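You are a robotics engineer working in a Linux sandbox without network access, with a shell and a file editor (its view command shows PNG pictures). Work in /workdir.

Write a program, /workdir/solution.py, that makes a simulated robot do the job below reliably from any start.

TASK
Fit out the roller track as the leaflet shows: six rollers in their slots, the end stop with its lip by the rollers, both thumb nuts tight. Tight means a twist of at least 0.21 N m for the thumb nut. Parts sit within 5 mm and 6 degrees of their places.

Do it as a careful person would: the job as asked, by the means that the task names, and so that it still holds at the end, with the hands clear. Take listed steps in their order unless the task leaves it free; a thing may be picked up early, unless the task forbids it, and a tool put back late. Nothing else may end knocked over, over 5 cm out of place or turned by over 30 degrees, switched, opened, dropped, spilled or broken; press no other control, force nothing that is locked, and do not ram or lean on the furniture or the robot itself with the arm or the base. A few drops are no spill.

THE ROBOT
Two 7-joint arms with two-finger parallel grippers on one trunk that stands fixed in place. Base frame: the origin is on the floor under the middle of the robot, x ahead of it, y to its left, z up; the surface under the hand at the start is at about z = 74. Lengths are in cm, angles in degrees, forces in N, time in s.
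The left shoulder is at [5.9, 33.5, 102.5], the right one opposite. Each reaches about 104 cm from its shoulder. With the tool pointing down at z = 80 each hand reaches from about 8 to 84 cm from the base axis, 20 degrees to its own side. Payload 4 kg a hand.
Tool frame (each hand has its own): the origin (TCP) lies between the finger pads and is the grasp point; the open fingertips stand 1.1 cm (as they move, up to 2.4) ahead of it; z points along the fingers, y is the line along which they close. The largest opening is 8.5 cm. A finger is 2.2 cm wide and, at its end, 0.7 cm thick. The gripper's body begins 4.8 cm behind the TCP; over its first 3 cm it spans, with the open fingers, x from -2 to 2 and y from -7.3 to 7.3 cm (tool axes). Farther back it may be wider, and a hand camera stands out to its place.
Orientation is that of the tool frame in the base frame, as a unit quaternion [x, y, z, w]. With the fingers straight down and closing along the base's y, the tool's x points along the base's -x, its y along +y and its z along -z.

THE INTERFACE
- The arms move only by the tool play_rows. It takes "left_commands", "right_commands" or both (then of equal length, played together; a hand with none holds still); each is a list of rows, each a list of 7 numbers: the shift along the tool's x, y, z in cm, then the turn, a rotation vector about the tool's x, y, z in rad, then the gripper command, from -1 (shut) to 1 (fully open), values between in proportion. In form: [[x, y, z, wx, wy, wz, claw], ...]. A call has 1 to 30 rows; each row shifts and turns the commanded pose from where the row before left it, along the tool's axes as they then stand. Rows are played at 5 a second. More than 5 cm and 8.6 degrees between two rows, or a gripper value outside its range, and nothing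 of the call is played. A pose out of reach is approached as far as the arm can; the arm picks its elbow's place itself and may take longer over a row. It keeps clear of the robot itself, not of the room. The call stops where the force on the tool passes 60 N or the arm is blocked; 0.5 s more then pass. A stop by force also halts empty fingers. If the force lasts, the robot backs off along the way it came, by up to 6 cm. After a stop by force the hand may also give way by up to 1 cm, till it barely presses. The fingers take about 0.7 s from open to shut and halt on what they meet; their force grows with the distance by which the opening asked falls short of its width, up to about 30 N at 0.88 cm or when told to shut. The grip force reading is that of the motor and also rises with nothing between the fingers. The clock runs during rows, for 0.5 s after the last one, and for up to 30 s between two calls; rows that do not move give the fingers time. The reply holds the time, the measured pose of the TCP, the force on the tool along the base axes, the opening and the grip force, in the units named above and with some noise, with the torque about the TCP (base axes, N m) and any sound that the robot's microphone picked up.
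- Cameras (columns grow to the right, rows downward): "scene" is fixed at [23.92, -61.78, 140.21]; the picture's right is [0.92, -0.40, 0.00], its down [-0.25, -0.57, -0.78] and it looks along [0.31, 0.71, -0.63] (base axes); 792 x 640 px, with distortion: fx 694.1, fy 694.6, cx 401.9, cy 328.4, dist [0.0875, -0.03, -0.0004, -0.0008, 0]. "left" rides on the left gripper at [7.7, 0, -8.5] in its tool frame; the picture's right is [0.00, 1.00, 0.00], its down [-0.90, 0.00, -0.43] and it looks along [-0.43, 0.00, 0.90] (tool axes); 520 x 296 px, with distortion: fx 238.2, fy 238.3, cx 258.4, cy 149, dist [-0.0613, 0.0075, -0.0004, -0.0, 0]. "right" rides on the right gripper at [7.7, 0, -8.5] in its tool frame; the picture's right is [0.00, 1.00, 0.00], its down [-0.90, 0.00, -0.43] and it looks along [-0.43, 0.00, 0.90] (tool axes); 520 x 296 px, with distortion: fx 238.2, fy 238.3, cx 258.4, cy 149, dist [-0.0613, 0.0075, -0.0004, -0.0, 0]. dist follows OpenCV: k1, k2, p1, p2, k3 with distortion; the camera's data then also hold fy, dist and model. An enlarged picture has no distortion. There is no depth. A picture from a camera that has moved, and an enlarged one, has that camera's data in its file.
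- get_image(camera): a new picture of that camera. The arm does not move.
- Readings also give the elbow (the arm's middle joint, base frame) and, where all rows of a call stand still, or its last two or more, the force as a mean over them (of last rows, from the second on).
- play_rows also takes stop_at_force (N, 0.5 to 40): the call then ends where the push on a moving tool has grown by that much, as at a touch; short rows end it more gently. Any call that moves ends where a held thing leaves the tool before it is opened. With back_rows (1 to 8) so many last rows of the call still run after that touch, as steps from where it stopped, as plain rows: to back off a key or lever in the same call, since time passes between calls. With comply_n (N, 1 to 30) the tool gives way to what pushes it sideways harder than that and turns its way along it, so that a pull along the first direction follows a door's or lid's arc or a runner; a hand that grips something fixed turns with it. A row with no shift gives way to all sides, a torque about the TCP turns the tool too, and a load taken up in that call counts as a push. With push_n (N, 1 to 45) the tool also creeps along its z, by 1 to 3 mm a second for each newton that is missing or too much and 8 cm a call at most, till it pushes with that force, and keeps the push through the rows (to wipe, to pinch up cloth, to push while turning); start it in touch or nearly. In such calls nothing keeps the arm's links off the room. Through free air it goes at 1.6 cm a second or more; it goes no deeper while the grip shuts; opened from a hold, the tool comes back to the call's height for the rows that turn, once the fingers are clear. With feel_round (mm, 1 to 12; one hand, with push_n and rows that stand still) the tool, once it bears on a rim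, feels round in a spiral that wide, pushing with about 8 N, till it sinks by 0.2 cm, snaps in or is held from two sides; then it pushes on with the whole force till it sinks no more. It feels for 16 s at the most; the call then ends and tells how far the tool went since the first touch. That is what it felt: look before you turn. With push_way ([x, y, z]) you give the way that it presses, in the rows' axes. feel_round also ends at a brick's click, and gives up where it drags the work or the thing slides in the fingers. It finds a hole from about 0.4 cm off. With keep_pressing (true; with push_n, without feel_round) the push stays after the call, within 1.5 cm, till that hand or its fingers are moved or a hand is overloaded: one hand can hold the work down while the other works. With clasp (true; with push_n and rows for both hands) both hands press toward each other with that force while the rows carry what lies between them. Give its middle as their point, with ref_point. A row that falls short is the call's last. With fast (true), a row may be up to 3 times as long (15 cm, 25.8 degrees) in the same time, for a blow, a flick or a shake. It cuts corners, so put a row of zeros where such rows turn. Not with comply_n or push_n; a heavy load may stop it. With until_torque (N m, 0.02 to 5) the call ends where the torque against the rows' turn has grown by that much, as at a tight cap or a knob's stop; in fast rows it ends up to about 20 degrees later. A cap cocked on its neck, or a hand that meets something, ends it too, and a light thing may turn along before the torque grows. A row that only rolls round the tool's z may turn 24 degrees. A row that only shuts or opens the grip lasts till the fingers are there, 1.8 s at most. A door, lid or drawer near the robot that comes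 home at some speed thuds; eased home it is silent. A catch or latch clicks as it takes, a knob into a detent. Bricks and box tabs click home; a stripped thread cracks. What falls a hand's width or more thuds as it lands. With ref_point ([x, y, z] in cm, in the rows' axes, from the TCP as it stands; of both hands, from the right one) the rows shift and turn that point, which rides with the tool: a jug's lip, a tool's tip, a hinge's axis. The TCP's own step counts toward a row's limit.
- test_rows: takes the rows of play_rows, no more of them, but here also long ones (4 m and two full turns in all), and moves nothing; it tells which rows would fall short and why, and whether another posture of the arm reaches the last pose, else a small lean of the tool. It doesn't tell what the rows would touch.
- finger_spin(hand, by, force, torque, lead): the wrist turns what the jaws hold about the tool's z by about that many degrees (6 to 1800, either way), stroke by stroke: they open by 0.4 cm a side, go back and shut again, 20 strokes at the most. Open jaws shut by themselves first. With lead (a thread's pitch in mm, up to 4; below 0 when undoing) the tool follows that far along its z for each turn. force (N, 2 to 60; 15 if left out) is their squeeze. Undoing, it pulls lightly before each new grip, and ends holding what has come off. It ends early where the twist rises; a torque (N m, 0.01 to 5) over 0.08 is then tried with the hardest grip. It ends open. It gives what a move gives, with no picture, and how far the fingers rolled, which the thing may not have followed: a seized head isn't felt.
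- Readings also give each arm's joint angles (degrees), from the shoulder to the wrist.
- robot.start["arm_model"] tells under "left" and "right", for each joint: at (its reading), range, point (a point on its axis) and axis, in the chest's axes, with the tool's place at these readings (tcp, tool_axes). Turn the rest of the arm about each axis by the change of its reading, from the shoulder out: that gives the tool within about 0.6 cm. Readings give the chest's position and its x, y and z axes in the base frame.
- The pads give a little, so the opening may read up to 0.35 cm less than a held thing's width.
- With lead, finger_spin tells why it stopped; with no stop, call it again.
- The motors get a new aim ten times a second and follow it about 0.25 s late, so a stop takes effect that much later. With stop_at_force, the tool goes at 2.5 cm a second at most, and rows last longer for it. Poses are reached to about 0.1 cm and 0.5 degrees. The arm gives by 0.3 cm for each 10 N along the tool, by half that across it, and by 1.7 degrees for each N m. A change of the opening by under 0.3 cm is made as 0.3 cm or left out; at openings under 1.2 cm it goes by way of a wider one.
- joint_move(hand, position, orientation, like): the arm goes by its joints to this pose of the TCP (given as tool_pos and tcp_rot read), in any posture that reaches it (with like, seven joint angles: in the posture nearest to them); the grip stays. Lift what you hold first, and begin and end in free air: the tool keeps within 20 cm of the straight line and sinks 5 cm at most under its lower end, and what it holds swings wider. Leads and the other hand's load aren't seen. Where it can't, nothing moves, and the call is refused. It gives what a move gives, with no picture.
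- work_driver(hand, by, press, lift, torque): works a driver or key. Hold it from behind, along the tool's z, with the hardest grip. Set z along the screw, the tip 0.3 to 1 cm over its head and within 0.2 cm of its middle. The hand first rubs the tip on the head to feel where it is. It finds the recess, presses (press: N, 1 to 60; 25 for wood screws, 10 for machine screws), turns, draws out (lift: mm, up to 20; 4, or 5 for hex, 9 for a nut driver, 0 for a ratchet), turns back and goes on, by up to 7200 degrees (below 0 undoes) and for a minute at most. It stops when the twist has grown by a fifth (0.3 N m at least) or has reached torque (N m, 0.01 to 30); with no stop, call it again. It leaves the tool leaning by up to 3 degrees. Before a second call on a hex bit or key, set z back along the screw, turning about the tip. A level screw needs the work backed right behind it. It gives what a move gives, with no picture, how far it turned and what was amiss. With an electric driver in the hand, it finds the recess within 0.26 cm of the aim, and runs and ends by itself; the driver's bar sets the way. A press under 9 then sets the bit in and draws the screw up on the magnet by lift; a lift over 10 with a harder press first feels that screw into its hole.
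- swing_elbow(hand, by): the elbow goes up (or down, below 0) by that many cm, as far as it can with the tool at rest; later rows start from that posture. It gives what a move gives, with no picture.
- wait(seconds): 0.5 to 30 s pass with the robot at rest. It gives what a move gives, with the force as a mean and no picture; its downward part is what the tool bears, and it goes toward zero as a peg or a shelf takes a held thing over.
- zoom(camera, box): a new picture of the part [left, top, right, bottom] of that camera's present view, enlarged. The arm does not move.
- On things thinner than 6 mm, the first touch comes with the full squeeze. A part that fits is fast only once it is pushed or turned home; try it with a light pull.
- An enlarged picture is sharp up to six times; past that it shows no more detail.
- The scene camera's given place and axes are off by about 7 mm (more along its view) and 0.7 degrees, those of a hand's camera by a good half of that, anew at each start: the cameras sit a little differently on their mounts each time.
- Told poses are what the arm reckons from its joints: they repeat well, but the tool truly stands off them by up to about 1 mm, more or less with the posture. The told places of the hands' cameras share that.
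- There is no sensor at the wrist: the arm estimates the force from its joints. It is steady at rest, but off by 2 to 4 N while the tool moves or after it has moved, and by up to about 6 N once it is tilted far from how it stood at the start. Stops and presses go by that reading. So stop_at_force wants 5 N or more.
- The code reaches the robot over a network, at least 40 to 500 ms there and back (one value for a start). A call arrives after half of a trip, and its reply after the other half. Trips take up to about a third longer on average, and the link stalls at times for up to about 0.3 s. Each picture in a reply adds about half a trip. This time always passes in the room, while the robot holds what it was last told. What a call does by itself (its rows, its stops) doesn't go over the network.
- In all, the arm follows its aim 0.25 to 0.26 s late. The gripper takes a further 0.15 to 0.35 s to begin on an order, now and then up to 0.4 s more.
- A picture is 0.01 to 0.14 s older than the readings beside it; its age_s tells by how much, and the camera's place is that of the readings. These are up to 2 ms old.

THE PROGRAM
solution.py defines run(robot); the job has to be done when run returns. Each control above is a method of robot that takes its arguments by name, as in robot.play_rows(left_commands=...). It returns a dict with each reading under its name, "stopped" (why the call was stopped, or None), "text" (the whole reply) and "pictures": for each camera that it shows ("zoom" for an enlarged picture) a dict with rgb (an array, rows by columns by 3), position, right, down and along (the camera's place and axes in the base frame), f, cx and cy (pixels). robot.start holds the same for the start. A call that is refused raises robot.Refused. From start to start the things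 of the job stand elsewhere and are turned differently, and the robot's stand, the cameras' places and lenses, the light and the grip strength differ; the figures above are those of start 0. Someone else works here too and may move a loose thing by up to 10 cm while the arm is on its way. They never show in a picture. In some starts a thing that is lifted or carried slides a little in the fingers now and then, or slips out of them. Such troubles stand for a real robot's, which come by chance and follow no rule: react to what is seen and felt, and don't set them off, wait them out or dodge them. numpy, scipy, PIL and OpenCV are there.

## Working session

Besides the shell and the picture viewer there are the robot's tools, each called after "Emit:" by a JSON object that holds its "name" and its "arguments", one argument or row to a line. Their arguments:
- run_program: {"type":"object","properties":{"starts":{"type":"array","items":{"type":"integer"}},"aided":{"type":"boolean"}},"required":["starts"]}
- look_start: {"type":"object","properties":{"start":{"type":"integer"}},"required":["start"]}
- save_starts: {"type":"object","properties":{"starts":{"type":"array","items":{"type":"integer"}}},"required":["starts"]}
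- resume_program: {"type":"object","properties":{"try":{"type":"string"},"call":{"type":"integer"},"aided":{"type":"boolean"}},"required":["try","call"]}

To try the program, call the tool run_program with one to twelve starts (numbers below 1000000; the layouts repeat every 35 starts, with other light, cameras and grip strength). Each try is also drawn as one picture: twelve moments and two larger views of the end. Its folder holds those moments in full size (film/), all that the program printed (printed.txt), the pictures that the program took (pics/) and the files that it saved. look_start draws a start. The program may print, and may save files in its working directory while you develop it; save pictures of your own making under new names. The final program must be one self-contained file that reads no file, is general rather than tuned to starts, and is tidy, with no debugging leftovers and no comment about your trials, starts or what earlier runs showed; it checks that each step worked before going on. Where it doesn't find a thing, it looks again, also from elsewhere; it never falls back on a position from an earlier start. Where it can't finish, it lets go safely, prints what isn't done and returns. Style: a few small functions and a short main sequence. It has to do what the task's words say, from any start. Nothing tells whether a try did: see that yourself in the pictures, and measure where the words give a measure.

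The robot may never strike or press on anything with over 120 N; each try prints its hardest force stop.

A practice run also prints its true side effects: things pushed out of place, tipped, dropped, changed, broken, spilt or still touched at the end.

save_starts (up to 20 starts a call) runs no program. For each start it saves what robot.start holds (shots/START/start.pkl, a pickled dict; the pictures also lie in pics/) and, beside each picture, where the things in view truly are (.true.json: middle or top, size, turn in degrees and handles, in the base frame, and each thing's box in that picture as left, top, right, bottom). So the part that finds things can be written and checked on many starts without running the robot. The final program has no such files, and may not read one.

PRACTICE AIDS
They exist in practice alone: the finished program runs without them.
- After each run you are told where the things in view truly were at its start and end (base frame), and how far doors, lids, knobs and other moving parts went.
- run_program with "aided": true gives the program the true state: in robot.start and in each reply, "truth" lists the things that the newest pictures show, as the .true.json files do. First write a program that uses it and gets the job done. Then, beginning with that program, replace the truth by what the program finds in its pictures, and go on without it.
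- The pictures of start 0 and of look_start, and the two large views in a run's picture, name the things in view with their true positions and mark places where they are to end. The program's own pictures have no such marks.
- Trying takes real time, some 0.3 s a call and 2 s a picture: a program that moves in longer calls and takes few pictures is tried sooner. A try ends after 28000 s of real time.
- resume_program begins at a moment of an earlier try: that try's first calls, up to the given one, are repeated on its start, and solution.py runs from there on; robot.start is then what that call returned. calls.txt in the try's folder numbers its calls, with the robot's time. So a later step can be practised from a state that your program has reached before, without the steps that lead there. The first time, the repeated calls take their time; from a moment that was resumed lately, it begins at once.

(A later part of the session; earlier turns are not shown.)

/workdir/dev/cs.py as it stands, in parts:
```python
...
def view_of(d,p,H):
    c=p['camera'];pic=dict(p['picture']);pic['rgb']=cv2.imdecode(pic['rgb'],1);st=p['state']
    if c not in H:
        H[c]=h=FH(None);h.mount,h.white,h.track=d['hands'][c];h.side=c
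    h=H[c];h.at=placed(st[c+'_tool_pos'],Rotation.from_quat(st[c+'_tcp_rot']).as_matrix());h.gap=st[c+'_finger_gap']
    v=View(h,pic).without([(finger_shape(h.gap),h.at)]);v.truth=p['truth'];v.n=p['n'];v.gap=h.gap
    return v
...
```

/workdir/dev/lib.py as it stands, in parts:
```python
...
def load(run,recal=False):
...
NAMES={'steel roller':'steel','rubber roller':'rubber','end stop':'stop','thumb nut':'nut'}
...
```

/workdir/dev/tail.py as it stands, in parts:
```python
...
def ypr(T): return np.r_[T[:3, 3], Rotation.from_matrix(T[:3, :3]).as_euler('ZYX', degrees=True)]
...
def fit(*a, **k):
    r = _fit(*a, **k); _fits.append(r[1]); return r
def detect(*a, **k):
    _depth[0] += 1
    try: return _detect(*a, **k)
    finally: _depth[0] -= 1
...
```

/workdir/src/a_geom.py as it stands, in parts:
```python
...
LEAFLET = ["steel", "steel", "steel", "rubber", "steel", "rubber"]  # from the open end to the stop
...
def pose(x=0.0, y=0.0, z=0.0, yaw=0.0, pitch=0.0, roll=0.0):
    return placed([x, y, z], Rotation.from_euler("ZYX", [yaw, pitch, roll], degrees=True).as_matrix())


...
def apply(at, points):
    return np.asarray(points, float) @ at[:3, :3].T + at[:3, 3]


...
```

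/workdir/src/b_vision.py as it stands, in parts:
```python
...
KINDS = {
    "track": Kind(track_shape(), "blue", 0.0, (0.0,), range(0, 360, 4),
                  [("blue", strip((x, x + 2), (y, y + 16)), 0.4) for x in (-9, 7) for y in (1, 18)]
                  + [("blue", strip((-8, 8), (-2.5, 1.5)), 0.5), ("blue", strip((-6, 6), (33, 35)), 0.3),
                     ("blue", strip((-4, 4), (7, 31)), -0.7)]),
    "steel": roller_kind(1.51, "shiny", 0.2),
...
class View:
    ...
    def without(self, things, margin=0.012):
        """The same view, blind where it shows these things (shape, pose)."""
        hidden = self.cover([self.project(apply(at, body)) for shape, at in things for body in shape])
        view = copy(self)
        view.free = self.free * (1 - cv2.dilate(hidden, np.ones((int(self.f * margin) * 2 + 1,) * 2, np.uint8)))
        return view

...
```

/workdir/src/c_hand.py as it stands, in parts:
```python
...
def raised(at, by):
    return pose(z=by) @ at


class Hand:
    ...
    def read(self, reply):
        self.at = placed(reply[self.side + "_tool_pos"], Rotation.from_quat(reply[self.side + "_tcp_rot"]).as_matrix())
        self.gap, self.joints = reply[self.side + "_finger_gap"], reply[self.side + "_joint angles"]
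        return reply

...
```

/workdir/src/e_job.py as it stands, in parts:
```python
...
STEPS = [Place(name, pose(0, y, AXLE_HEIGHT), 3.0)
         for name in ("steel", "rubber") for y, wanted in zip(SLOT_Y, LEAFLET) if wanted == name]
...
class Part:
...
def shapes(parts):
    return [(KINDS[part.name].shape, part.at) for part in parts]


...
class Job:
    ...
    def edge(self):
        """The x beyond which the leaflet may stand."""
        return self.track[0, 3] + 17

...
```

```bash
cd /workdir; cat src/e_job.py; cat dev/tail.py
```

```text
# ---------------------------------------------------------------- the job

# at: the part's place in the track's frame; clear: from this far above, it touches nothing yet
Place = namedtuple("Place", "name at clear")
STEPS = [Place(name, pose(0, y, AXLE_HEIGHT), 3.0)
         for name in ("steel", "rubber") for y, wanted in zip(SLOT_Y, LEAFLET) if wanted == name]
STEPS += [Place("stop", pose(z=RAIL_TOP), STUD_TOP - RAIL_TOP + 0.4)]
STEPS += [Place("nut", pose(x, 0, NUT_SET_ON), 1.1) for x in (STUD_X, -STUD_X)]
OUTLOOKS = [(-10, 6, 26, 15, 0), (0, 29, 24, 90, 0), (0, 5, 22, 90, 0), (3, 17, 24, 180, 25), (3, 4, 14.5, 180, 0)]
SLIPS = {"nut": moves(x=(-0.4, 0.4, 0.1), z=(0, 0.8, 0.1))}
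SLIPS["steel"] = SLIPS["rubber"] = SLIPS["stop"] = moves(x=(-2, 2, 0.25), z=(0, 1.5, 0.25), pitch=(-30, 30, 3))
NEAR_MISSES = [(0, 0), (0, 0), (0.2, 0), (-0.2, 0), (0, 0.2), (0, -0.2), (0.35, 0), (-0.35, 0)]
CRUISE = TABLE + 14.5
CHAMFER = 0.4  # a roller held up this far by the mouth of its slot slides in when it is let go
UPRIGHT = 2.0
MOVES_A_PART = 20


class Part:
    def __init__(self, name, at):
        self.name, self.at = name, at


def shapes(parts):
    return [(KINDS[part.name].shape, part.at) for part in parts]


def sits_at(name, at, goal):
    miss = inv(goal) @ at
    high, tilt = (0.6, 0.07) if name in LEAFLET else (0.35, 0.045)
    return -0.9 < miss[2, 3] < high and norm(miss[:2, 3]) < 0.55 and (name == "nut" or abs(miss[2, 0]) < tilt)


class Job:
    def __init__(self, robot):
        self.robot, self.hands = robot, [Hand(robot, side) for side in ("left", "right")]
        self.track, self.views, self.loose, self.fitted, self.lifted = None, [], [], [], set()
        self.random, self.setbacks = np.random.default_rng(0), 0

    def go(self, hand, *goals, **options):
        if not hand.move(*map(hand.drawn_in, goals), **options):
            raise Setback("the hand was stopped on its way")

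    def park(self, hand):
        if apart(hand.at, hand.rest) > 3:
            self.go(hand, *self.route(hand.at, hand.rest))
            hand.unfold()

    def travel(self, hand, goal, via=()):
        """Go there over the work with the other hand at rest, and keep back from the leaflet while turning."""
        self.park(self.hands[hand.sense > 0])
        self.go(hand, *self.route(hand.at, goal, via))

    def route(self, start, goal, via=()):
        ends = [raised(at, max(CRUISE - at[2, 3], 0)) for at in (start, goal)]
        limit = np.inf if self.track is None else self.track[0, 3] + 12.5
        middle = [ends[0], *(placed([x, y, ends[1][2, 3]], at[:3, :3]) for (x, y), at in zip(via, ends)), ends[1]]
        lift = raised(start, min(ends[0][2, 3] - start[2, 3], 3))
        return [lift, ends[0], *(pose(x=min(limit - at[0, 3], 0)) @ at for at in middle), ends[1], goal]

    def find_track(self):
        hand = self.hands[0]
        self.park(hand)
        for x, y in ((53, 8), (60, -5), (45, 25), (45, -10)):
            self.travel(hand, pose(x, y, 104) @ DOWN)
            if found := detect([hand.look()], "track", [0], (62, 5), (30, 55)):
                self.track = raised(found[0], TABLE - found[0][2, 3])
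                return
        raise Setback("the track is not to be seen")

    def look_round(self, hand, shift):
        hand.grip(8.5)
        for x, y, z, yaw, lean in OUTLOOKS:
            outlook = pose(x + shift[0] - abs(shift[0]) / 2, 16 + (y + shift[1]) * hand.sense, z, yaw * hand.sense)
            self.travel(hand, self.track @ outlook @ DOWN @ pose(pitch=lean))
            yield hand.look()

    def survey(self):
        """Look over the table with both hands and find the parts that are not yet fitted."""
        shift = self.random.uniform(-1, 1, 2) * min(2 * self.setbacks, 6)
        left, right = (list(self.look_round(hand, shift)) for hand in self.hands)
        if not self.views:
            calibrate(left, self.track)
            calibrate(right, self.track)
            self.track = fit(left + right, KINDS["track"], self.track, ON_TABLE, reach=1.0)[0]
        self.views = left + right
        wanted = Counter(place.name for place in STEPS[len(self.fitted):])
        self.loose = [Part(name, at) for name, count in wanted.items() for at in self.find(name, count)[:count]]

    def find(self, name, count):
        """The poses of loose parts of this name, surest first. A stop or nut once lifted may lie any way up."""
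        views = [view.without(shapes(part for part in self.fitted if part.name != "stop")) for view in self.views]
        heights, area = KINDS[name].heights, (apply(self.track, [-4, 16, 0])[:2], (28, 56), self.edge())
        found = detect(views, name, heights[:1], *area)
        if name in LEAFLET:
            return found if len(found) >= count else detect(views, name, heights, *area)
        if name not in self.lifted and len(found) >= count:
            return found
        fallen = [at for at in find_fallen(self.views, name, *area)
                  if all(apart(at, part.at) > 1.5 for part in self.fitted if part.name == name)]
        return detect(views, name, heights, *area, fallen)

    def edge(self):
        """The x beyond which the leaflet may stand."""
        return self.track[0, 3] + 17

    def relief(self, but):
        return Relief(shapes(part for part in [Part("track", self.track), *self.fitted, *self.loose] if part is not but))

    def plan(self, part, goals, leans=LEANS):
        return best_plan(self.hands, part, goals, leans, self.relief(part), self.edge(),
                         lambda: self.random.uniform(0, min(self.setbacks, 3)))

    def is_bare(self, points):
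        """Whether some view shows nothing but the table at these points."""
        return any(sample(view.classes["plain"] * (1 - view.classes["dark"]) * view.free, view.project(points)[None]).mean() > 0.97
                   for view in self.views)

    def plan_aside(self, part):
        """A plan to a bare spot in front of the track that both hands reach."""
        corners, relief, spots = np.vstack(KINDS[part.name].shape), self.relief(part), []
        patch = box(*(np.arange(-half - 2.5, half + 2.6, 1.0) for half in corners.max(axis=0)[:2]), [0])
        for x, y in product((-14.5, -17.5, -20.5), range(-12, 36, 3)):
            spot = self.track @ pose(x, y, 0, 90)
            if (all(norm(hand.stretch(raised(spot, 6) @ DOWN)) < REACH - 1 for hand in self.hands)
                    and relief.under(apply(spot, patch))[:, 0].max() < TABLE + 0.1 and self.is_bare(apply(spot, patch))):
                spots.append(spot)
        spots.sort(key=lambda spot: apart(spot, self.track))
        for slant in HOLDS[part.name].slants:
            low, high = np.sort(apply(slant, corners), axis=0)[[0, -1]]
            rest = pose(*(low + high)[:2] / -2, -low[2]) @ slant
            goals = [spot @ pose(yaw=yaw) @ rest for spot in spots[:3] for yaw in {*HOLDS[part.name].turns, 180}]
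            if plan := self.plan(part, goals, LEANS + STEEP_LEANS):
                return plan
        return None

    def plan_fitting(self, place):
        """The easiest plan that fills the place; a nut is gripped as upright as can be."""
        goal, parts = self.track @ place.at, [part for part in self.loose if part.name == place.name]
        goals = [goal @ pose(yaw=turn) for turn in HOLDS[place.name].turns]
        parts = [part for part in parts if apart(part.at, goal) < 2.5] or parts
        for leans in ((0,), (3, -3), (6, -6), (9, -9), (12, -12)) if place.name == "nut" else (LEANS,):
            if plans := [plan for part in parts if (plan := self.plan(part, goals, leans))]:
                return min(plans, key=lambda plan: plan.cost)
        return None

    def must_go_aside(self, part, place, plan):
        """True of a part in the frame, and of a nut off the table, as there is no telling which way up it lies."""
        if place.name == "nut":
            return part.at[2, 2] > 0.9 and part.at[2, 3] > TABLE + 1 and not sits_at("nut", part.at, self.track @ place.at)
        return not (plan and part is plan.part) and (abs(apply(inv(self.track), part.at[:3, 3])[:2] - (0, 16)) < (8, 19)).all()

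    def next_move(self, place):
        """The plan to carry out next, and whether it ends at the place."""
        plan = self.plan_fitting(place)
        astray = [part for part in self.loose if self.must_go_aside(part, place, plan)]
        if plan and not astray:
            return plan, True
        for part in astray or sorted((part for part in self.loose if part.name == place.name), key=lambda part: -part.at[0, 3]):
            if plan := self.plan_aside(part):
                return plan, False
        raise Setback("no such part is in sight and within reach")

    def pick(self, plan):
        """Grip the part, checking on the way down that it is still there; False if it lies the other way up."""
        hand, part, hold, views = plan.hand, plan.part, HOLDS[plan.part.name], []
        hand.grip(hold.opening)
        self.travel(hand, part.at @ plan.take @ pose(z=-8))
        for back in (1.5, 0):
            views.append(hand.look())
            at, share = measure(views[-1], part.name, part.at)
            if share < 0.45 or apart(at, part.at) > 1.5 or not resembles(views[0], part.name, at):
                raise Setback("the part is not where it was")
            part.at = locate(views, part.name, at)
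            if len(views) > 1 and right_way_up(part.name, part.at)[2, 2] * part.at[2, 2] < 0:
                part.at = right_way_up(part.name, part.at)
                return False
            hand.move(part.at @ plan.take @ pose(z=-back), step=0.7, stop_at_force=10)
            if apart(hand.at, part.at @ plan.take @ pose(z=-back)) > 0.5:
                raise Setback("the fingers met something")
        hand.grip(0)
        hand.took_at = hand.at
        self.lifted.add(part.name)
        if abs(hand.gap - hold.width) > 0.25:
            raise Setback("the grip missed the part")
        return True

    def sight(self, plan, last=None):
        """The held part's pose in the tool's frame, as the hand's camera shows it."""
        hand, name, kind, hold = plan.hand, plan.part.name, KINDS[plan.part.name], HOLDS[plan.part.name]
        if abs(hand.gap - hold.width) > 0.25:
            raise Setback("the part has slipped out")
        view, meant, pads = hand.look(), hand.at @ inv(plan.give), plan.give @ pose(z=tip_ahead(hold.width) - hold.depth)
        starts = [meant, meant if last is None else hand.at @ last, align(view, kind, meant, pads @ SLIPS[name] @ inv(pads))]
        fits = [fit([view], kind, start, [0.15, 0.02, 0.06, 0.1, 0.6 * (name != "nut"), 0.3], pads, 0.3) for start in starts]
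        at, share = fits[np.argmax([share + favour for (_, share), favour in zip(fits, (0.1, 0.05, 0))])]
        if share < 0.3:
            raise Setback("the part sits askew in the fingers")
        return inv(hand.at) @ at

    def detour(self, plan):
        """Points that lead a nut round the rollers, as it could fall between them."""
        x, y, _ = apply(inv(self.track), plan.part.at[:3, 3])
        if plan.part.name != "nut" or not self.fitted or y < 0:
            return []
        return apply(self.track, [(np.copysign(12, x), y, 0), (np.copysign(12, x), -1.5, 0)])[:, :2]

    def set_down(self, plan, place):
        """Carry the part to its goal and lower it, until it is seen to sit there."""
        hand, part, goal, clear = plan.hand, plan.part, plan.goal, place.clear if place else 1.0
        self.travel(hand, raised(goal @ plan.give, max(CRUISE - (goal @ plan.give)[2, 3], clear + 2)), self.detour(plan))
        held = self.sight(plan)
        for offset in NEAR_MISSES:
            self.go(hand, raised(goal @ inv(held), clear + 1), raised(goal @ inv(held), clear), step=1.0)
            held = self.sight(plan, held)
            seat = goal @ pose(*offset) @ inv(held)
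            hand.settle(raised(seat, clear))
            hand.move(raised(seat, -0.3), step=0.3, stop_at_force=7)
            if place and part.name not in LEAFLET and hand.at[2, 3] > seat[2, 3] + 0.3:
                hand.feel_in()
            held = self.sight(plan, held)
            part.at = hand.at @ held
            if sits_at(part.name, raised(part.at, -CHAMFER if part.name in LEAFLET else 0), goal):
                return
            hand.move(raised(hand.at, seat[2, 3] + clear + 1 - hand.at[2, 3]), step=0.5)
        raise Setback("the part does not go in")

    def tighten(self, plan):
        """Spin the nut down its stud until it takes the torque, and snug it up. A leaning hand makes short strokes."""
        hand, start, turns = plan.hand, plan.hand.at, 0.0
        seated = raised(plan.goal, NUT_TIGHT - NUT_SET_ON)
        stroke, back = (720, 0) if leaning(start) < UPRIGHT else (90, -45)
        for _ in range(4320 // stroke + 2):
            rolled, tight = hand.spin(stroke, 0.25)
            if hand.gap < HOLDS["nut"].width:
                raise Setback("the fingers have lost the nut")
            if tight and rolled < 20:
                hand.spin(60, 0.4)
                hand.spin(30, 0.4)
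                return seated
            turns += rolled / 360
            hand.move(raised(start, max(-THREAD * turns, seated[2, 3] - plan.part.at[2, 3])) @ pose(yaw=back))
        raise Setback("the nut does not come tight")

    def release(self, hand, part, goal):
        """Let go, rise, and see that the part has stayed."""
        hand.grip(max(HOLDS[part.name].width + 0.7, hand.gap))
        self.go(hand, hand.at @ pose(z=-3), raised(hand.at @ pose(z=-3), 5), step=1.5)
        if goal[2, 2] < 0.99:
            self.loose = []  # set down aslant, it tips over and is looked for anew
            return
        view = hand.look()
        part.at, share = measure(view, part.name, goal)
        if share < 0.4 or not (resembles(view, part.name, part.at) and sits_at(part.name, locate([view], part.name, part.at), goal)):
            raise Setback("the part has not stayed where it was put")

    def let_go(self):
        """After a setback: put back what a hand still holds, open it and rise."""
        for hand in self.hands:
            if hand.claw == -1:
                hand.grip(0)
                if hand.gap > 0.2 and apart(hand.at, hand.took_at) > 0.5:
                    self.travel(hand, raised(hand.took_at, 7))
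                    hand.move(hand.took_at, step=0.4, stop_at_force=12)
                hand.grip(hand.gap + 1.2)
            if hand.at[2, 3] < CRUISE - 1:
                self.go(hand, raised(hand.at, CRUISE - hand.at[2, 3]), step=1.5)

    def bring(self, place):
        """Make the next move toward filling this place; True once it is filled."""
        plan, final = self.next_move(place)
        if not self.pick(plan):
            return False
        if not (final and sits_at(place.name, plan.part.at, plan.goal)):
            self.set_down(plan, place if final else None)
            if place.name == "nut" and leaning(plan.hand.at) > UPRIGHT:
                final = False  # it is gripped anew for turning, as upright as the arm allows
        goal = self.tighten(plan) if final and place.name == "nut" else plan.goal
        self.release(plan.hand, plan.part, goal)
        if final:
            self.loose.remove(plan.part)
            self.fitted.append(plan.part)
        return final

    def fit_part(self, place):
        """Fill this place; after a setback look again and try anew."""
        self.setbacks = 0
        for _ in range(MOVES_A_PART):
            try:
                if not self.loose:
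                    self.let_go()
                    self.survey()
                if self.bring(place):
                    return
            except (Setback, self.robot.Refused) as why:
                print(f"Looking again for the {place.name} step: {why}")
                self.setbacks, self.loose = self.setbacks + 1, []
        raise Setback("no try worked")


def run(robot):
    job = Job(robot)
    try:
        job.find_track()
        for place in STEPS:
            job.fit_part(place)
    except (Setback, robot.Refused) as why:
        print(f"Not done ({why}):", ", ".join(place.name for place in STEPS[len(job.fitted):]))
    with suppress(Setback, robot.Refused):
        job.let_go()
        for hand in job.hands:
            job.park(hand)

# ---- development logging
import pickle as _pk, time as _tm, traceback as _tb, sys as _sys
_NAMES={'steel roller':'steel','rubber roller':'rubber','end stop':'stop','thumb nut':'nut'}
def ypr(T): return np.r_[T[:3, 3], Rotation.from_matrix(T[:3, :3]).as_euler('ZYX', degrees=True)]
class _Log:
    def __init__(s, robot):
        s.r, s.start, s.Refused, s.calls, s.n = robot, robot.start, robot.Refused, [], 0
        s.truth = robot.start.get('truth'); s.state = robot.start
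        s.f = open('log.txt', 'w'); s.pics = []
    def say(s, *a):
        with np.printoptions(precision=2, suppress=True, linewidth=250): print(f'[{s.n}]', *a, file=s.f, flush=True)
    def err(s, name, at):
        c = [t for t in s.truth or [] if _NAMES.get(t['name']) == name]
        if not c: return ''
        mid = apply(at, [0, 0, 2.5 if name == 'stop' else 0])
        t = min(c, key=lambda t: norm(mid - t['centre']))
        dy = (ypr(at)[3] - t['yaw'] - 90 + 90) % 180 - 90 if name != 'nut' else 0
        return f"ERR {np.round(mid - t['centre'], 2)} {dy:.1f} true {t['centre']} tilt {t['tilt']}"
    def __getattr__(s, name):
        def call(**kw):
            s.n += 1
            r = getattr(s.r, name)(**kw)
            if 'clock' in r:
                s.state = r
                side = kw.get('hand') or ('left' if 'left_commands' in kw else 'right')
                at = placed(r[side+'_tool_pos'], Rotation.from_quat(r[side+'_tcp_rot']).as_matrix())
                extra = {k: v for k, v in r.items() if not k.startswith(('left', 'right', 'chest', 'text', 'clock', 'truth', 'pictures')) and v}
                s.say('  >', name[:6], side[0], len(kw.get(side+'_commands', [])), {k: v for k, v in kw.items() if 'commands' not in k and k != 'hand'} or '', f"t={r['clock']}", unpack(at), 'gap', r[side+'_finger_gap'], 'F', r[side+'_force'], 'Tz', r[side+'_ft_torque'][2], 'q7', r[side+'_joint angles'][6], extra or '')
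            if r.get('pictures'):
                s.truth = r.get('truth')
                s.pics.append(dict(n=s.n, camera=kw.get('camera'), picture=list(r['pictures'].values())[0], truth=s.truth, state={k: v for k, v in s.state.items() if k not in ('pictures', 'truth', 'text', 'arm_model')}))
            return r
        return call
def _wrap(owner, name, after):
    old = getattr(owner, name)
    def new(*a, **k):
        try: r = old(*a, **k)
        except Setback as why:
            if name != 'go': LOG.say('SETBACK in', name, why)
            raise
        after(r, *a, **k); return r
    setattr(owner, name, new)
_jobs = []; _depth = [0]; _fits = []
_wrap(Job, '__init__', lambda r, j, robot: _jobs.append(j))
_wrap(Job, 'survey', lambda r, j: (LOG.say('survey track', ypr(j.track), 'mounts', *[ypr(h.mount)[:4] for h in j.hands], 'cpu', round(_tm.process_time())), LOG.say('   loose', *[f'{p.name} {ypr(p.at)[:5].round(1)}' for p in j.loose])))
_wrap(Job, 'next_move', lambda r, j, place: LOG.say('PLAN', r[0].part.name, r[0].hand.side, 'final' if r[1] else 'aside', f'cost {r[0].cost:.1f} take', unpack(r[0].part.at @ r[0].take).round(0), 'give', unpack(r[0].goal @ r[0].give).round(0)))
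_wrap(Job, 'sight', lambda r, j, plan, held=None: LOG.say('sight', plan.part.name, 'slip', ypr(r @ plan.give), 'miss', ypr(inv(plan.goal) @ plan.hand.at @ r)[[0,1,2,4]], 'sh', np.array(_fits[-3:]), LOG.err(plan.part.name, plan.hand.at @ r)))
for _n in ('set_down', 'tighten', 'let_go', 'travel'): _wrap(Job, _n, lambda *a, **k: None)
_wrap(Job, 'pick', lambda r, j, plan: LOG.say('gripping', plan.part.name, 'gap', plan.hand.gap, LOG.err(plan.part.name, plan.part.at)))
_wrap(Job, 'release', lambda r, j, hand, part, goal: LOG.say('released', part.name, 'off', ypr(inv(goal) @ part.at), LOG.err(part.name, part.at)))
_LIMIT = globals().get("_LIMIT", 2000)
_bring = Job.bring
def _limited(j, place):
    if j.setbacks >= 6 or LOG.n > 260 + _LIMIT: raise RuntimeError('too many setbacks')
    return _bring(j, place)
Job.bring = _limited
_fit, _measure, _detect = fit, measure, detect
def fit(*a, **k):
    r = _fit(*a, **k); _fits.append(r[1]); return r
def detect(*a, **k):
    _depth[0] += 1
    try: return _detect(*a, **k)
    finally: _depth[0] -= 1
def measure(views, name, at, *a, **k):
    r = _measure(views, name, at, *a, **k)
    if not _depth[0]: LOG.say('measure', name, ypr(r[0]), f'sh {r[1]:.2f}', np.array(_fits[-2:]), LOG.err(name, r[0]))
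    return r
_run = run
def run(robot):
    global LOG
    LOG = _Log(robot)
    try:
        _run(LOG)
    except Exception:
        LOG.say(_tb.format_exc()); print(_tb.format_exc()[-600:])
    finally:
        LOG.say('END cpu', round(_tm.process_time()))
        for p in LOG.pics:
            p['picture'] = dict(p['picture']); p['picture']['rgb'] = cv2.imencode('.png', p['picture']['rgb'])[1]
        j = _jobs[0]
        _pk.dump(dict(pics=LOG.pics, hands={h.side: (h.mount, h.white, j.track) for h in j.hands}), open('log.pkl', 'wb'))
```

```bash
cd /workdir; cat dev/t65.py; cat dev/cs.py; ls runs | tail -20
```

```text
# offline re-survey at given calls of a run:  t65.py RUN n:nfitted ...
exec(open('/workdir/dev/cs.py').read())
class R: start=pickle.load(open('/workdir/shots/0/start.pkl','rb')); Refused=Exception
_ffn,_ffs=fit_fallen_nut,fit_fallen_stop
VERB='-v' in sys.argv
def fit_fallen_nut(views,near):
    r=_ffn(views,near)
    if VERB: print('        nut blob',apply(inv(j.track),near).round(1),len(views),ypr(inv(j.track)@r[0]).round(1),round(r[1],2))
    return r
def fit_fallen_stop(views,near):
    r=_ffs(views,near)
    if VERB: print('        stop blob',apply(inv(j.track),near).round(1),len(views),ypr(inv(j.track)@r[0]).round(1),round(r[1],2))
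    return r
d=pickle.load(open(glob.glob(f'/workdir/runs/{sys.argv[1]}*/log.pkl')[0],'rb'))
for a in sys.argv[2:]:
    if a=='-v': continue
    n,nf=map(int,a.split(':'))
    H={}; views=[view_of(d,p,H) for p in [p for p in d['pics'] if p['n']<=n][-10:]]
    ts={(NAMES[t['name']],*np.round(t['centre'])):t for v in views for t in v.truth or [] if t['name'] in NAMES}
    j=Job(R); j.track=views[0].hand.track; j.views=[None]; j.lifted={'nut','stop','steel','rubber'}
    j.fitted=[Part(p.name, raised(j.track @ p.at, -.7 * (p.name == 'nut'))) for p in STEPS[:nf]]
    it=iter([views[:5],views[5:]]); j.look_round=lambda h,sh: next(it)
    print(n,'true',*[f"{k[0]} {apply(inv(j.track),t['centre']).round(1)} t{t['tilt']}" for k,t in ts.items() if k[0] in [p.name for p in STEPS[nf:]]])
    t=time.time(); j.survey(); t1=time.time()-t
    for p in j.loose: print('    ',p.name,ypr(inv(j.track)@p.at).round(1))
    try:
        plan,final=j.next_move(STEPS[nf])
        print('     PLAN',plan.part.name,apply(inv(j.track),plan.part.at[:3,3]).round(0),plan.hand.side,'final' if final else 'aside',f'cost {plan.cost:.1f} take',unpack(plan.part.at@plan.take).round(0),'give',unpack(plan.goal@plan.give).round(0),f'{t1:.0f}s',flush=True)
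    except Setback as e: print('     NOPLAN',e,flush=True)
exec(open('/workdir/dev/lib.py').read())
def view_of(d,p,H):
    c=p['camera'];pic=dict(p['picture']);pic['rgb']=cv2.imdecode(pic['rgb'],1);st=p['state']
    if c not in H:
        H[c]=h=FH(None);h.mount,h.white,h.track=d['hands'][c];h.side=c
    h=H[c];h.at=placed(st[c+'_tool_pos'],Rotation.from_quat(st[c+'_tcp_rot']).as_matrix());h.gap=st[c+'_finger_gap']
    v=View(h,pic).without([(finger_shape(h.gap),h.at)]);v.truth=p['truth'];v.n=p['n'];v.gap=h.gap
    return v
def cases(starts,want=lambda s,n,name:True):
    for s in starts:
        run=f'/workdir/runs/024_start{s}'; d=pickle.load(open(run+'/log.pkl','rb'))
        for line in open(run+'/log.txt'):
            if 'LANDED' in line:
                n=int(line[1:line.index(']')]); name=line.split()[2]
                if not want(s,n,name): continue
                H={}; views=[view_of(d,p,H) for p in [p for p in d['pics'] if p['n']<=n][-10:]]
                ts={}
                for v in views:
                    for t in v.truth or []:
                        if NAMES.get(t['name'])==name: ts[tuple(np.round(t['centre']))]=t
                yield s,n,name,views,list(ts.values())
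038_start406
039_start18
040_start208
040_start209
040_start210
040_start211
040_start212
040_start213
040_start214
040_start215
040_start216
040_start217
040_start218
040_start219
041_start220
041_start221
041_start222
041_start223
041_start224
041_start225
```

```bash
cd /workdir; cat dev/lib.py | head -40; export OMP_NUM_THREADS=1; (python3 dev/t65.py 041_start223 124:2 152:2 & python3 dev/t65.py 041_start222 163:4 ; wait); python3 dev/t65.py 041_start225 124:3
```

```text
import pickle,json,time,sys
import glob
exec(''.join(open(f).read() for f in sorted(glob.glob('/workdir/src/[a-e]_*.py'))))
np.set_printoptions(precision=2,suppress=True,linewidth=200)
class FH:
    def __init__(s,at,gap=8.5): s.at=at;s.gap=gap;s.white=None;s.mount=np.eye(4);s.calibrated=False
def start_views(s):
    d=pickle.load(open(f'/workdir/shots/{s}/start.pkl','rb'))
    return [View(FH(placed(d[h+'_tool_pos'],Rotation.from_quat(d[h+'_tcp_rot']).as_matrix())),d['pictures'][h]) for h in('left','right')]
def truth(s):
    T={}
    for c in ['scene','left','right']:
        for t in json.load(open(f'/workdir/shots/{s}/pics/000_{c}.true.json'))['things']: T[(t['name'],tuple(t['centre']))]=t
    return list(T.values())
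def ypr(T): return np.r_[T[:3,3],Rotation.from_matrix(T[:3,:3]).as_euler('ZYX',degrees=True)]
def draw(v,items=(),k=2,gain=110):
    im=cv2.resize(np.clip(v.rgb[:,:,::-1]*gain+(1-v.free[...,None])*[0,0,40],0,255).astype('u1'),None,fx=k,fy=k,interpolation=cv2.INTER_CUBIC)
    for shape,at,col in items:
        for p in outline(v,shape if isinstance(shape,Kind) else Kind(shape,'x'),at)[1]: cv2.circle(im,tuple(np.round((p+.5)*k-.5).astype(int).tolist()),0,col,-1)
    return im
def grid(ims,cols,out='/workdir/dev/a.png'):
    H=max(i.shape[0] for i in ims);W=max(i.shape[1] for i in ims)
    ims=[np.pad(i,((0,H-i.shape[0]),(0,W-i.shape[1]),(0,0))) for i in ims]
    while len(ims)%cols: ims.append(ims[0]*0)
    cv2.imwrite(out,np.vstack([np.hstack(ims[i:i+cols]) for i in range(0,len(ims),cols)]))
def load(run,recal=False):
    d=pickle.load(open(glob.glob(f'/workdir/runs/{run}*/log.pkl')[0],'rb'));out={};H={}
    for p in d['pics']:
        c=p['camera'];pic=dict(p['picture']);pic['rgb']=cv2.imdecode(pic['rgb'],1)
        if c=='scene': continue
        st=p['state']
        if c not in H:
            H[c]=h=FH(None);h.mount,h.white,h.track=d['hands'][c];h.side=c
        h=H[c];h.at=placed(st[c+'_tool_pos'],Rotation.from_quat(st[c+'_tcp_rot']).as_matrix());h.gap=st[c+'_finger_gap']
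        v=View(h,pic).without([(finger_shape(h.gap),h.at)]);v.truth=p['truth'];v.n=p['n'];v.gap=h.gap;v.zoom='dist' not in pic;out[p['n']]=v
    if recal:
        for c,h in H.items(): calibrate([v for n,v in out.items() if v.hand is h and v.gap>8.45 and 3<n<=28],pose(*h.track[:2,3],74))
    return out
def true_track(V):
    T=next(iter(V.values())).hand.track; return pose(round(T[0,3]/5)*5,round((T[1,3]+8.8)/5)*5-8.8,74)
163 true rubber [-4.4 29.2  6.3] t95 rubber [-4.6 -8.3  2.3] t90 stop [16.9 31.   2.5] t0 nut [-14.4  -3.    0.8] t0 nut [14.6 11.8  0.8] t0
     rubber [-4.7 -8.4  2.2 31.8 -0.1 -0. ]
     rubber [ -3.5  31.    2.3 175.6   0.    0. ]
     stop [16.9 30.9  0.1 92.   0.8 -0. ]
     nut [14.6 11.7  0.8 -0.1  0.   0. ]
     nut [-14.4  -3.1   0.8  -0.1   0.    0. ]
     NOPLAN no such part is in sight and within reach
124 true steel [-0.8  9.2  3.2] t106 steel [ 0.  31.9  4. ] t90 steel [ -9.  -21.3   2.3] t90 rubber [ 3.8 51.4  2.3] t90 steel [ 0.  26.9  4. ] t90 rubber [-7.5 -9.   2.3] t90 stop [15.4 26.3  2.5] t0 nut [14.8  3.7  0.8] t0 nut [-14.4   0.1   0.8] t0
     steel [ -9.  -21.4   2.3 172.4   0.1  -0. ]
     steel [-1.2  9.3  2.3 29.3  0.   0. ]
     rubber [ -7.4  -9.    2.3 172.9   0.1  -0. ]
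     rubber [ 3.8 51.4  2.3 38.3  0.1 -0. ]
     stop [15.6 26.3 -0.1 87.8  0.6 -0. ]
     nut [14.8  3.6  0.8  0.1  0.   0. ]
     nut [-14.4   0.    0.7   0.1   0.    0. ]
     PLAN steel [-1.  9.  2.] right final cost 14.1 take [  64.  -10.   78. -151.   -0.    0.] give [ 65.   3.  80. 180.   0.   0.] 95s
152 true steel [-0.8  9.2  3.2] t106 steel [ 0.  31.9  4. ] t90 steel [ -9.  -21.3   2.3] t90 rubber [ 3.8 51.4  2.3] t90 steel [ 0.  26.9  4. ] t90 rubber [-7.5 -9.   2.3] t90 stop [15.4 26.3  2.5] t0 nut [14.8  3.7  0.8] t0 nut [-14.4   0.1   0.8] t0
     steel [ -9.1 -21.4   2.2 172.4  -0.    0. ]
     steel [-0.6  8.6  2.3 47.5 -0.   0. ]
     rubber [ -7.5  -8.9   2.3 172.9   0.   -0. ]
     rubber [ 3.8 51.4  2.3 38.   0.  -0. ]
     stop [15.5 26.2 -0.  87.9  0.5  0. ]
     nut [14.8  3.5  0.8  0.1  0.   0. ]
     nut [-14.5   0.    0.7   0.1   0.    0. ]
     PLAN steel [-1.  9.  2.] right final cost 14.2 take [  64.  -10.   78. -133.    0.   -0.] give [ 65.   3.  80. 180.   0.   0.] 93s
124 true steel [ 0.1 21.7  4. ] t90 steel [ 0.  26.7  4. ] t90 steel [-0.5  6.2  3.3] t107 rubber [-3.8 51.3  2.3] t90 steel [ 0.1 31.7  4. ] t90 rubber [-4.8 -8.2  2.3] t90 stop [14.5 33.   2.5] t0 nut [15.1 15.4  0.8] t0 nut [14.7  7.9  0.8] t0
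     steel [-0.8  6.5  2.3 20.8  0.  -0. ]
     rubber [ -4.8  -8.1   2.3 164.3   0.   -0. ]
     rubber [-3.9 51.4  2.3  7.2 -0.  -0. ]
     stop [ 14.6  33.1  -0.  -78.3   0.   -0. ]
     nut [15.1 15.4  0.8  0.   0.   0. ]
     nut [14.8  7.9  0.8  0.   0.   0. ]
     PLAN steel [-1.  6.  2.] left final cost 14.1 take [  59.    3.   78. -159.   -6.   -2.] give [ 60.   8.  80. 180.   0.   0.] 116s
```

```bash
cd /workdir; cat > dev/t80.py <<'EOF'
# tilted roller refinement test: t80.py RUN n:nfitted
exec(open('/workdir/dev/cs.py').read())
class R: start=pickle.load(open('/workdir/shots/0/start.pkl','rb')); Refused=Exception
d=pickle.load(open(glob.glob(f'/workdir/runs/{sys.argv[1]}*/log.pkl')[0],'rb'))
for a in sys.argv[2:]:
    n,nf=map(int,a.split(':'))
    H={}; views=[view_of(d,p,H) for p in [p for p in d['pics'] if p['n']<=n][-10:]]
    ts={(NAMES[t['name']],*np.round(t['centre'])):t for v in views for t in v.truth or [] if t['name'] in NAMES}
    j=Job(R); j.track=views[0].hand.track
    j.fitted=[Part(p.name, raised(j.track @ p.at, -.7 * (p.name == 'nut'))) for p in STEPS[:nf]]
    print(n,'true',*[f"{k[0]} {apply(inv(j.track),t['centre']).round(1)} y{t['yaw']} t{t['tilt']}" for k,t in ts.items() if k[0] in LEAFLET])
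    vs=[view.without(shapes(j.fitted)) for view in views]
    for name in ('steel','rubber'):
        area=(apply(j.track, [-4, 16, 0])[:2], (28, 56), j.edge())
        t=time.time()
        found=detect(vs,name,KINDS[name].heights,*area)
        print(name,'detect',round(time.time()-t))
        for at in found:
            t=time.time()
            print('   ',ypr(inv(j.track)@at).round(1),'level share',round(fit(vs,KINDS[name],at,[1,1,.5,0,0,3],reach=.5)[1],2))
            for dz,pitch in product((0,1,3.5),(0,17,-17)):
                s=raised(at,dz)@pose(pitch=pitch)
                r=fit(vs,KINDS[name],s,[1,1,1,0,10,10],reach=1.2)
                r=fit(vs,KINDS[name],r[0],[1,1,1,0,10,10],reach=.5)
                print('         ',dz,pitch,ypr(inv(j.track)@r[0]).round(1),round(r[1],2))
            print('      ',round(time.time()-t,1),'s')
EOF
export OMP_NUM_THREADS=1; (python3 dev/t80.py 041_start223 124:2 > dev/o1.txt & python3 dev/t80.py 041_start222 163:4 > dev/o2.txt; wait); cat dev/o1.txt dev/o2.txt
```

```text
124 true steel [-0.8  9.2  3.2] y132.0 t106 steel [ 0.  31.9  4. ] y90.0 t90 steel [ -9.  -21.3   2.3] y83.0 t90 rubber [ 3.8 51.4  2.3] y128.0 t90 steel [ 0.  26.9  4. ] y90.0 t90 rubber [-7.5 -9.   2.3] y83.0 t90
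steel detect 104
    [ -9.  -21.4   2.3 172.4   0.1  -0. ] level share 0.73
          0 0 [ -9.2 -21.6   1.9 175.3   5.1   0.1] 0.58
          0 17 [  -9.   -21.     3.  -174.4   22.8    4.5] 0.43
          0 -17 [ -9.1 -21.7   1.8 168.3  -6.7   0.8] 0.6
          1 0 [  -8.5  -19.8    4.4 -174.5   17.6    2. ] 0.42
          1 17 [ -9.2 -21.8   2.9 169.5  11.   -0.8] 0.33
          1 -17 [ -8.9 -20.8   3.5 163.5 -16.2   2.6] 0.46
          3.5 0 [ -9.1 -23.1   4.  165.5  -7.4   0.4] 0.37
          3.5 17 [ -9.1 -20.8   5.4 174.4  24.8   0.6] 0.34
          3.5 -17 [  -8.6  -21.4    4.9 -172.2    1.6   -2.1] 0.29
       1.2 s
    [-1.2  9.3  2.3 29.3  0.   0. ] level share 0.37
          0 0 [-1.3  9.4  2.  31.6  5.3  0.1] 0.44
          0 17 [-0.8  9.1  3.1 36.  15.9  1.8] 0.69
          0 -17 [-1.3  9.2  1.9 29.8 -5.8 -0.1] 0.31
          1 0 [-0.9  9.2  2.9 34.8 12.5  0.6] 0.54
          1 17 [-0.8  9.1  3.1 36.1 16.2  1.9] 0.68
          1 -17 [-0.9  9.1  2.8 28.9 -8.1  0. ] 0.29
          3.5 0 [-0.9  9.   5.2 36.2 -8.3 -0.5] 0.28
          3.5 17 [-0.8  9.1  3.1 36.1 16.1  1.9] 0.68
          3.5 -17 [ -1.1   8.7   5.1  31.5 -14.4  -0.6] 0.22
       1.8 s
rubber detect 83
    [ -7.4  -9.    2.3 172.9   0.1  -0. ] level share 0.82
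          0 0 [ -7.5  -9.    2.3 172.7  -0.7   0. ] 0.8
          0 17 [ -7.4  -9.1   2.1 176.   12.3   0.9] 0.47
          0 -17 [ -7.6  -9.1   2.  169.9 -11.9   0.8] 0.52
          1 0 [ -7.5  -9.    2.3 172.7  -0.7   0. ] 0.8
          1 17 [ -7.8  -8.9   2.7 175.7  13.2   0.8] 0.49
          1 -17 [ -7.4  -8.8   3.2 170.2 -12.4   0.7] 0.57
          3.5 0 [ -6.3  -8.3   6.9 177.4  -0.8   0.1] 0.29
          3.5 17 [ -6.9  -8.1   6.9 176.7  25.3   1.4] 0.42
          3.5 -17 [ -6.4  -8.1   6.7 164.9 -32.9   3.5] 0.38
       2.0 s
    [ 3.8 51.4  2.3 38.3  0.1 -0. ] level share 0.8
          0 0 [ 3.8 51.5  2.2 38.3  0.1 -0. ] 0.78
          0 17 [ 3.8 51.5  2.2 38.4  0.4  0.3] 0.78
          0 -17 [  3.7  51.7   1.5  34.6 -10.1   0.9] 0.63
          1 0 [ 3.8 51.5  2.2 38.3  0.2 -0. ] 0.79
          1 17 [ 4.  50.9  3.6 42.5 10.8  1. ] 0.6
          1 -17 [ 3.8 51.5  2.2 38.3  0.1 -0. ] 0.78
          3.5 0 [ 2.9 49.2  7.4 36.4  0.4 -0. ] 0.32
          3.5 17 [ 3.4 50.3  6.3 37.9 21.7 -0. ] 0.37
          3.5 -17 [  3.8  50.4   6.2  36.  -20.6   0.8] 0.33
       1.5 s
    [ -5.7  -5.9   5.4 176.6   0.   -0. ] level share 0.36
          0 0 [ -6.1  -6.6   4.2 173.9   1.6   0. ] 0.39
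          0 17 [ -5.8  -5.8   5.3 172.5  12.2  -1. ] 0.26
          0 -17 [ -5.8  -5.9   5.2 162.4 -28.1   5.5] 0.3
          1 0 [ -5.9  -5.7   6.4 172.7  -2.1   0.1] 0.26
          1 17 [ -5.5  -6.    6.  179.5  17.2   0.8] 0.31
          1 -17 [ -5.5  -5.9   6.5 165.5 -23.8   3.9] 0.27
          3.5 0 [ -5.   -5.2   9.8 175.3   1.4  -0. ] 0.27
          3.5 17 [ -6.1  -5.8   9.  169.2  15.   -1.9] 0.25
          3.5 -17 [ -5.9  -5.8   8.9 174.2 -17.8   0.7] 0.22
       1.9 s
163 true steel [ 0.1 21.9  4. ] y90.0 t90 steel [ 0.  26.9  4. ] y90.0 t90 steel [ 0.1 11.9  4. ] y90.0 t90 rubber [-4.4 29.2  6.3] y66.0 t95 steel [ 0.1 31.9  4. ] y90.0 t90 rubber [-4.6 -8.3  2.3] y122.0 t90
steel detect 79
rubber detect 81
    [-4.7 -8.4  2.2 31.8 -0.1 -0. ] level share 0.74
          0 0 [-4.7 -8.4  2.3 32.  -0.1 -0. ] 0.74
          0 17 [-4.7 -8.4  2.3 32.  -0.1  0. ] 0.73
          0 -17 [ -4.6  -8.3   2.5  32.3 -10.   -0.2] 0.46
          1 0 [-4.7 -8.4  2.3 32.  -0.1 -0. ] 0.73
          1 17 [-4.7 -8.4  2.3 32.  -0.1  0. ] 0.73
          1 -17 [ -4.7  -8.3   3.3  32.2 -10.6  -0.1] 0.5
          3.5 0 [-4.  -8.   6.5 33.1  6.9  0.1] 0.29
          3.5 17 [-4.6 -8.4  6.1 32.1 27.6  0.1] 0.33
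          3.5 -17 [ -4.7  -8.2   5.1  32.9 -24.4  -0.4] 0.35
       2.1 s
    [ -4.1  29.4   5.4 179.3  -0.   -0. ] level share 0.62
          0 0 [  -4.3   29.2    6.6 -178.    -1.9   -0.1] 0.71
          0 17 [ -4.   29.8   5.9 178.2  15.1  -0.4] 0.38
          0 -17 [  -4.3   29.2    6.3 -178.1   -4.2   -0.6] 0.79
          1 0 [  -4.3   29.2    6.6 -178.    -1.9   -0. ] 0.71
          1 17 [ -4.3  29.4   7.1 177.7  18.3  -0.5] 0.35
          1 -17 [  -4.4   29.2    6.3 -178.1   -4.4   -0.7] 0.81
          3.5 0 [  -3.9   29.5    8.8 -177.9    2.8    0.1] 0.28
          3.5 17 [  -4.1   29.4    9.1 -176.    19.4    1.5] 0.25
          3.5 -17 [  -4.1   29.2    8.8 -177.1  -12.    -0.9] 0.29
       1.6 s
```

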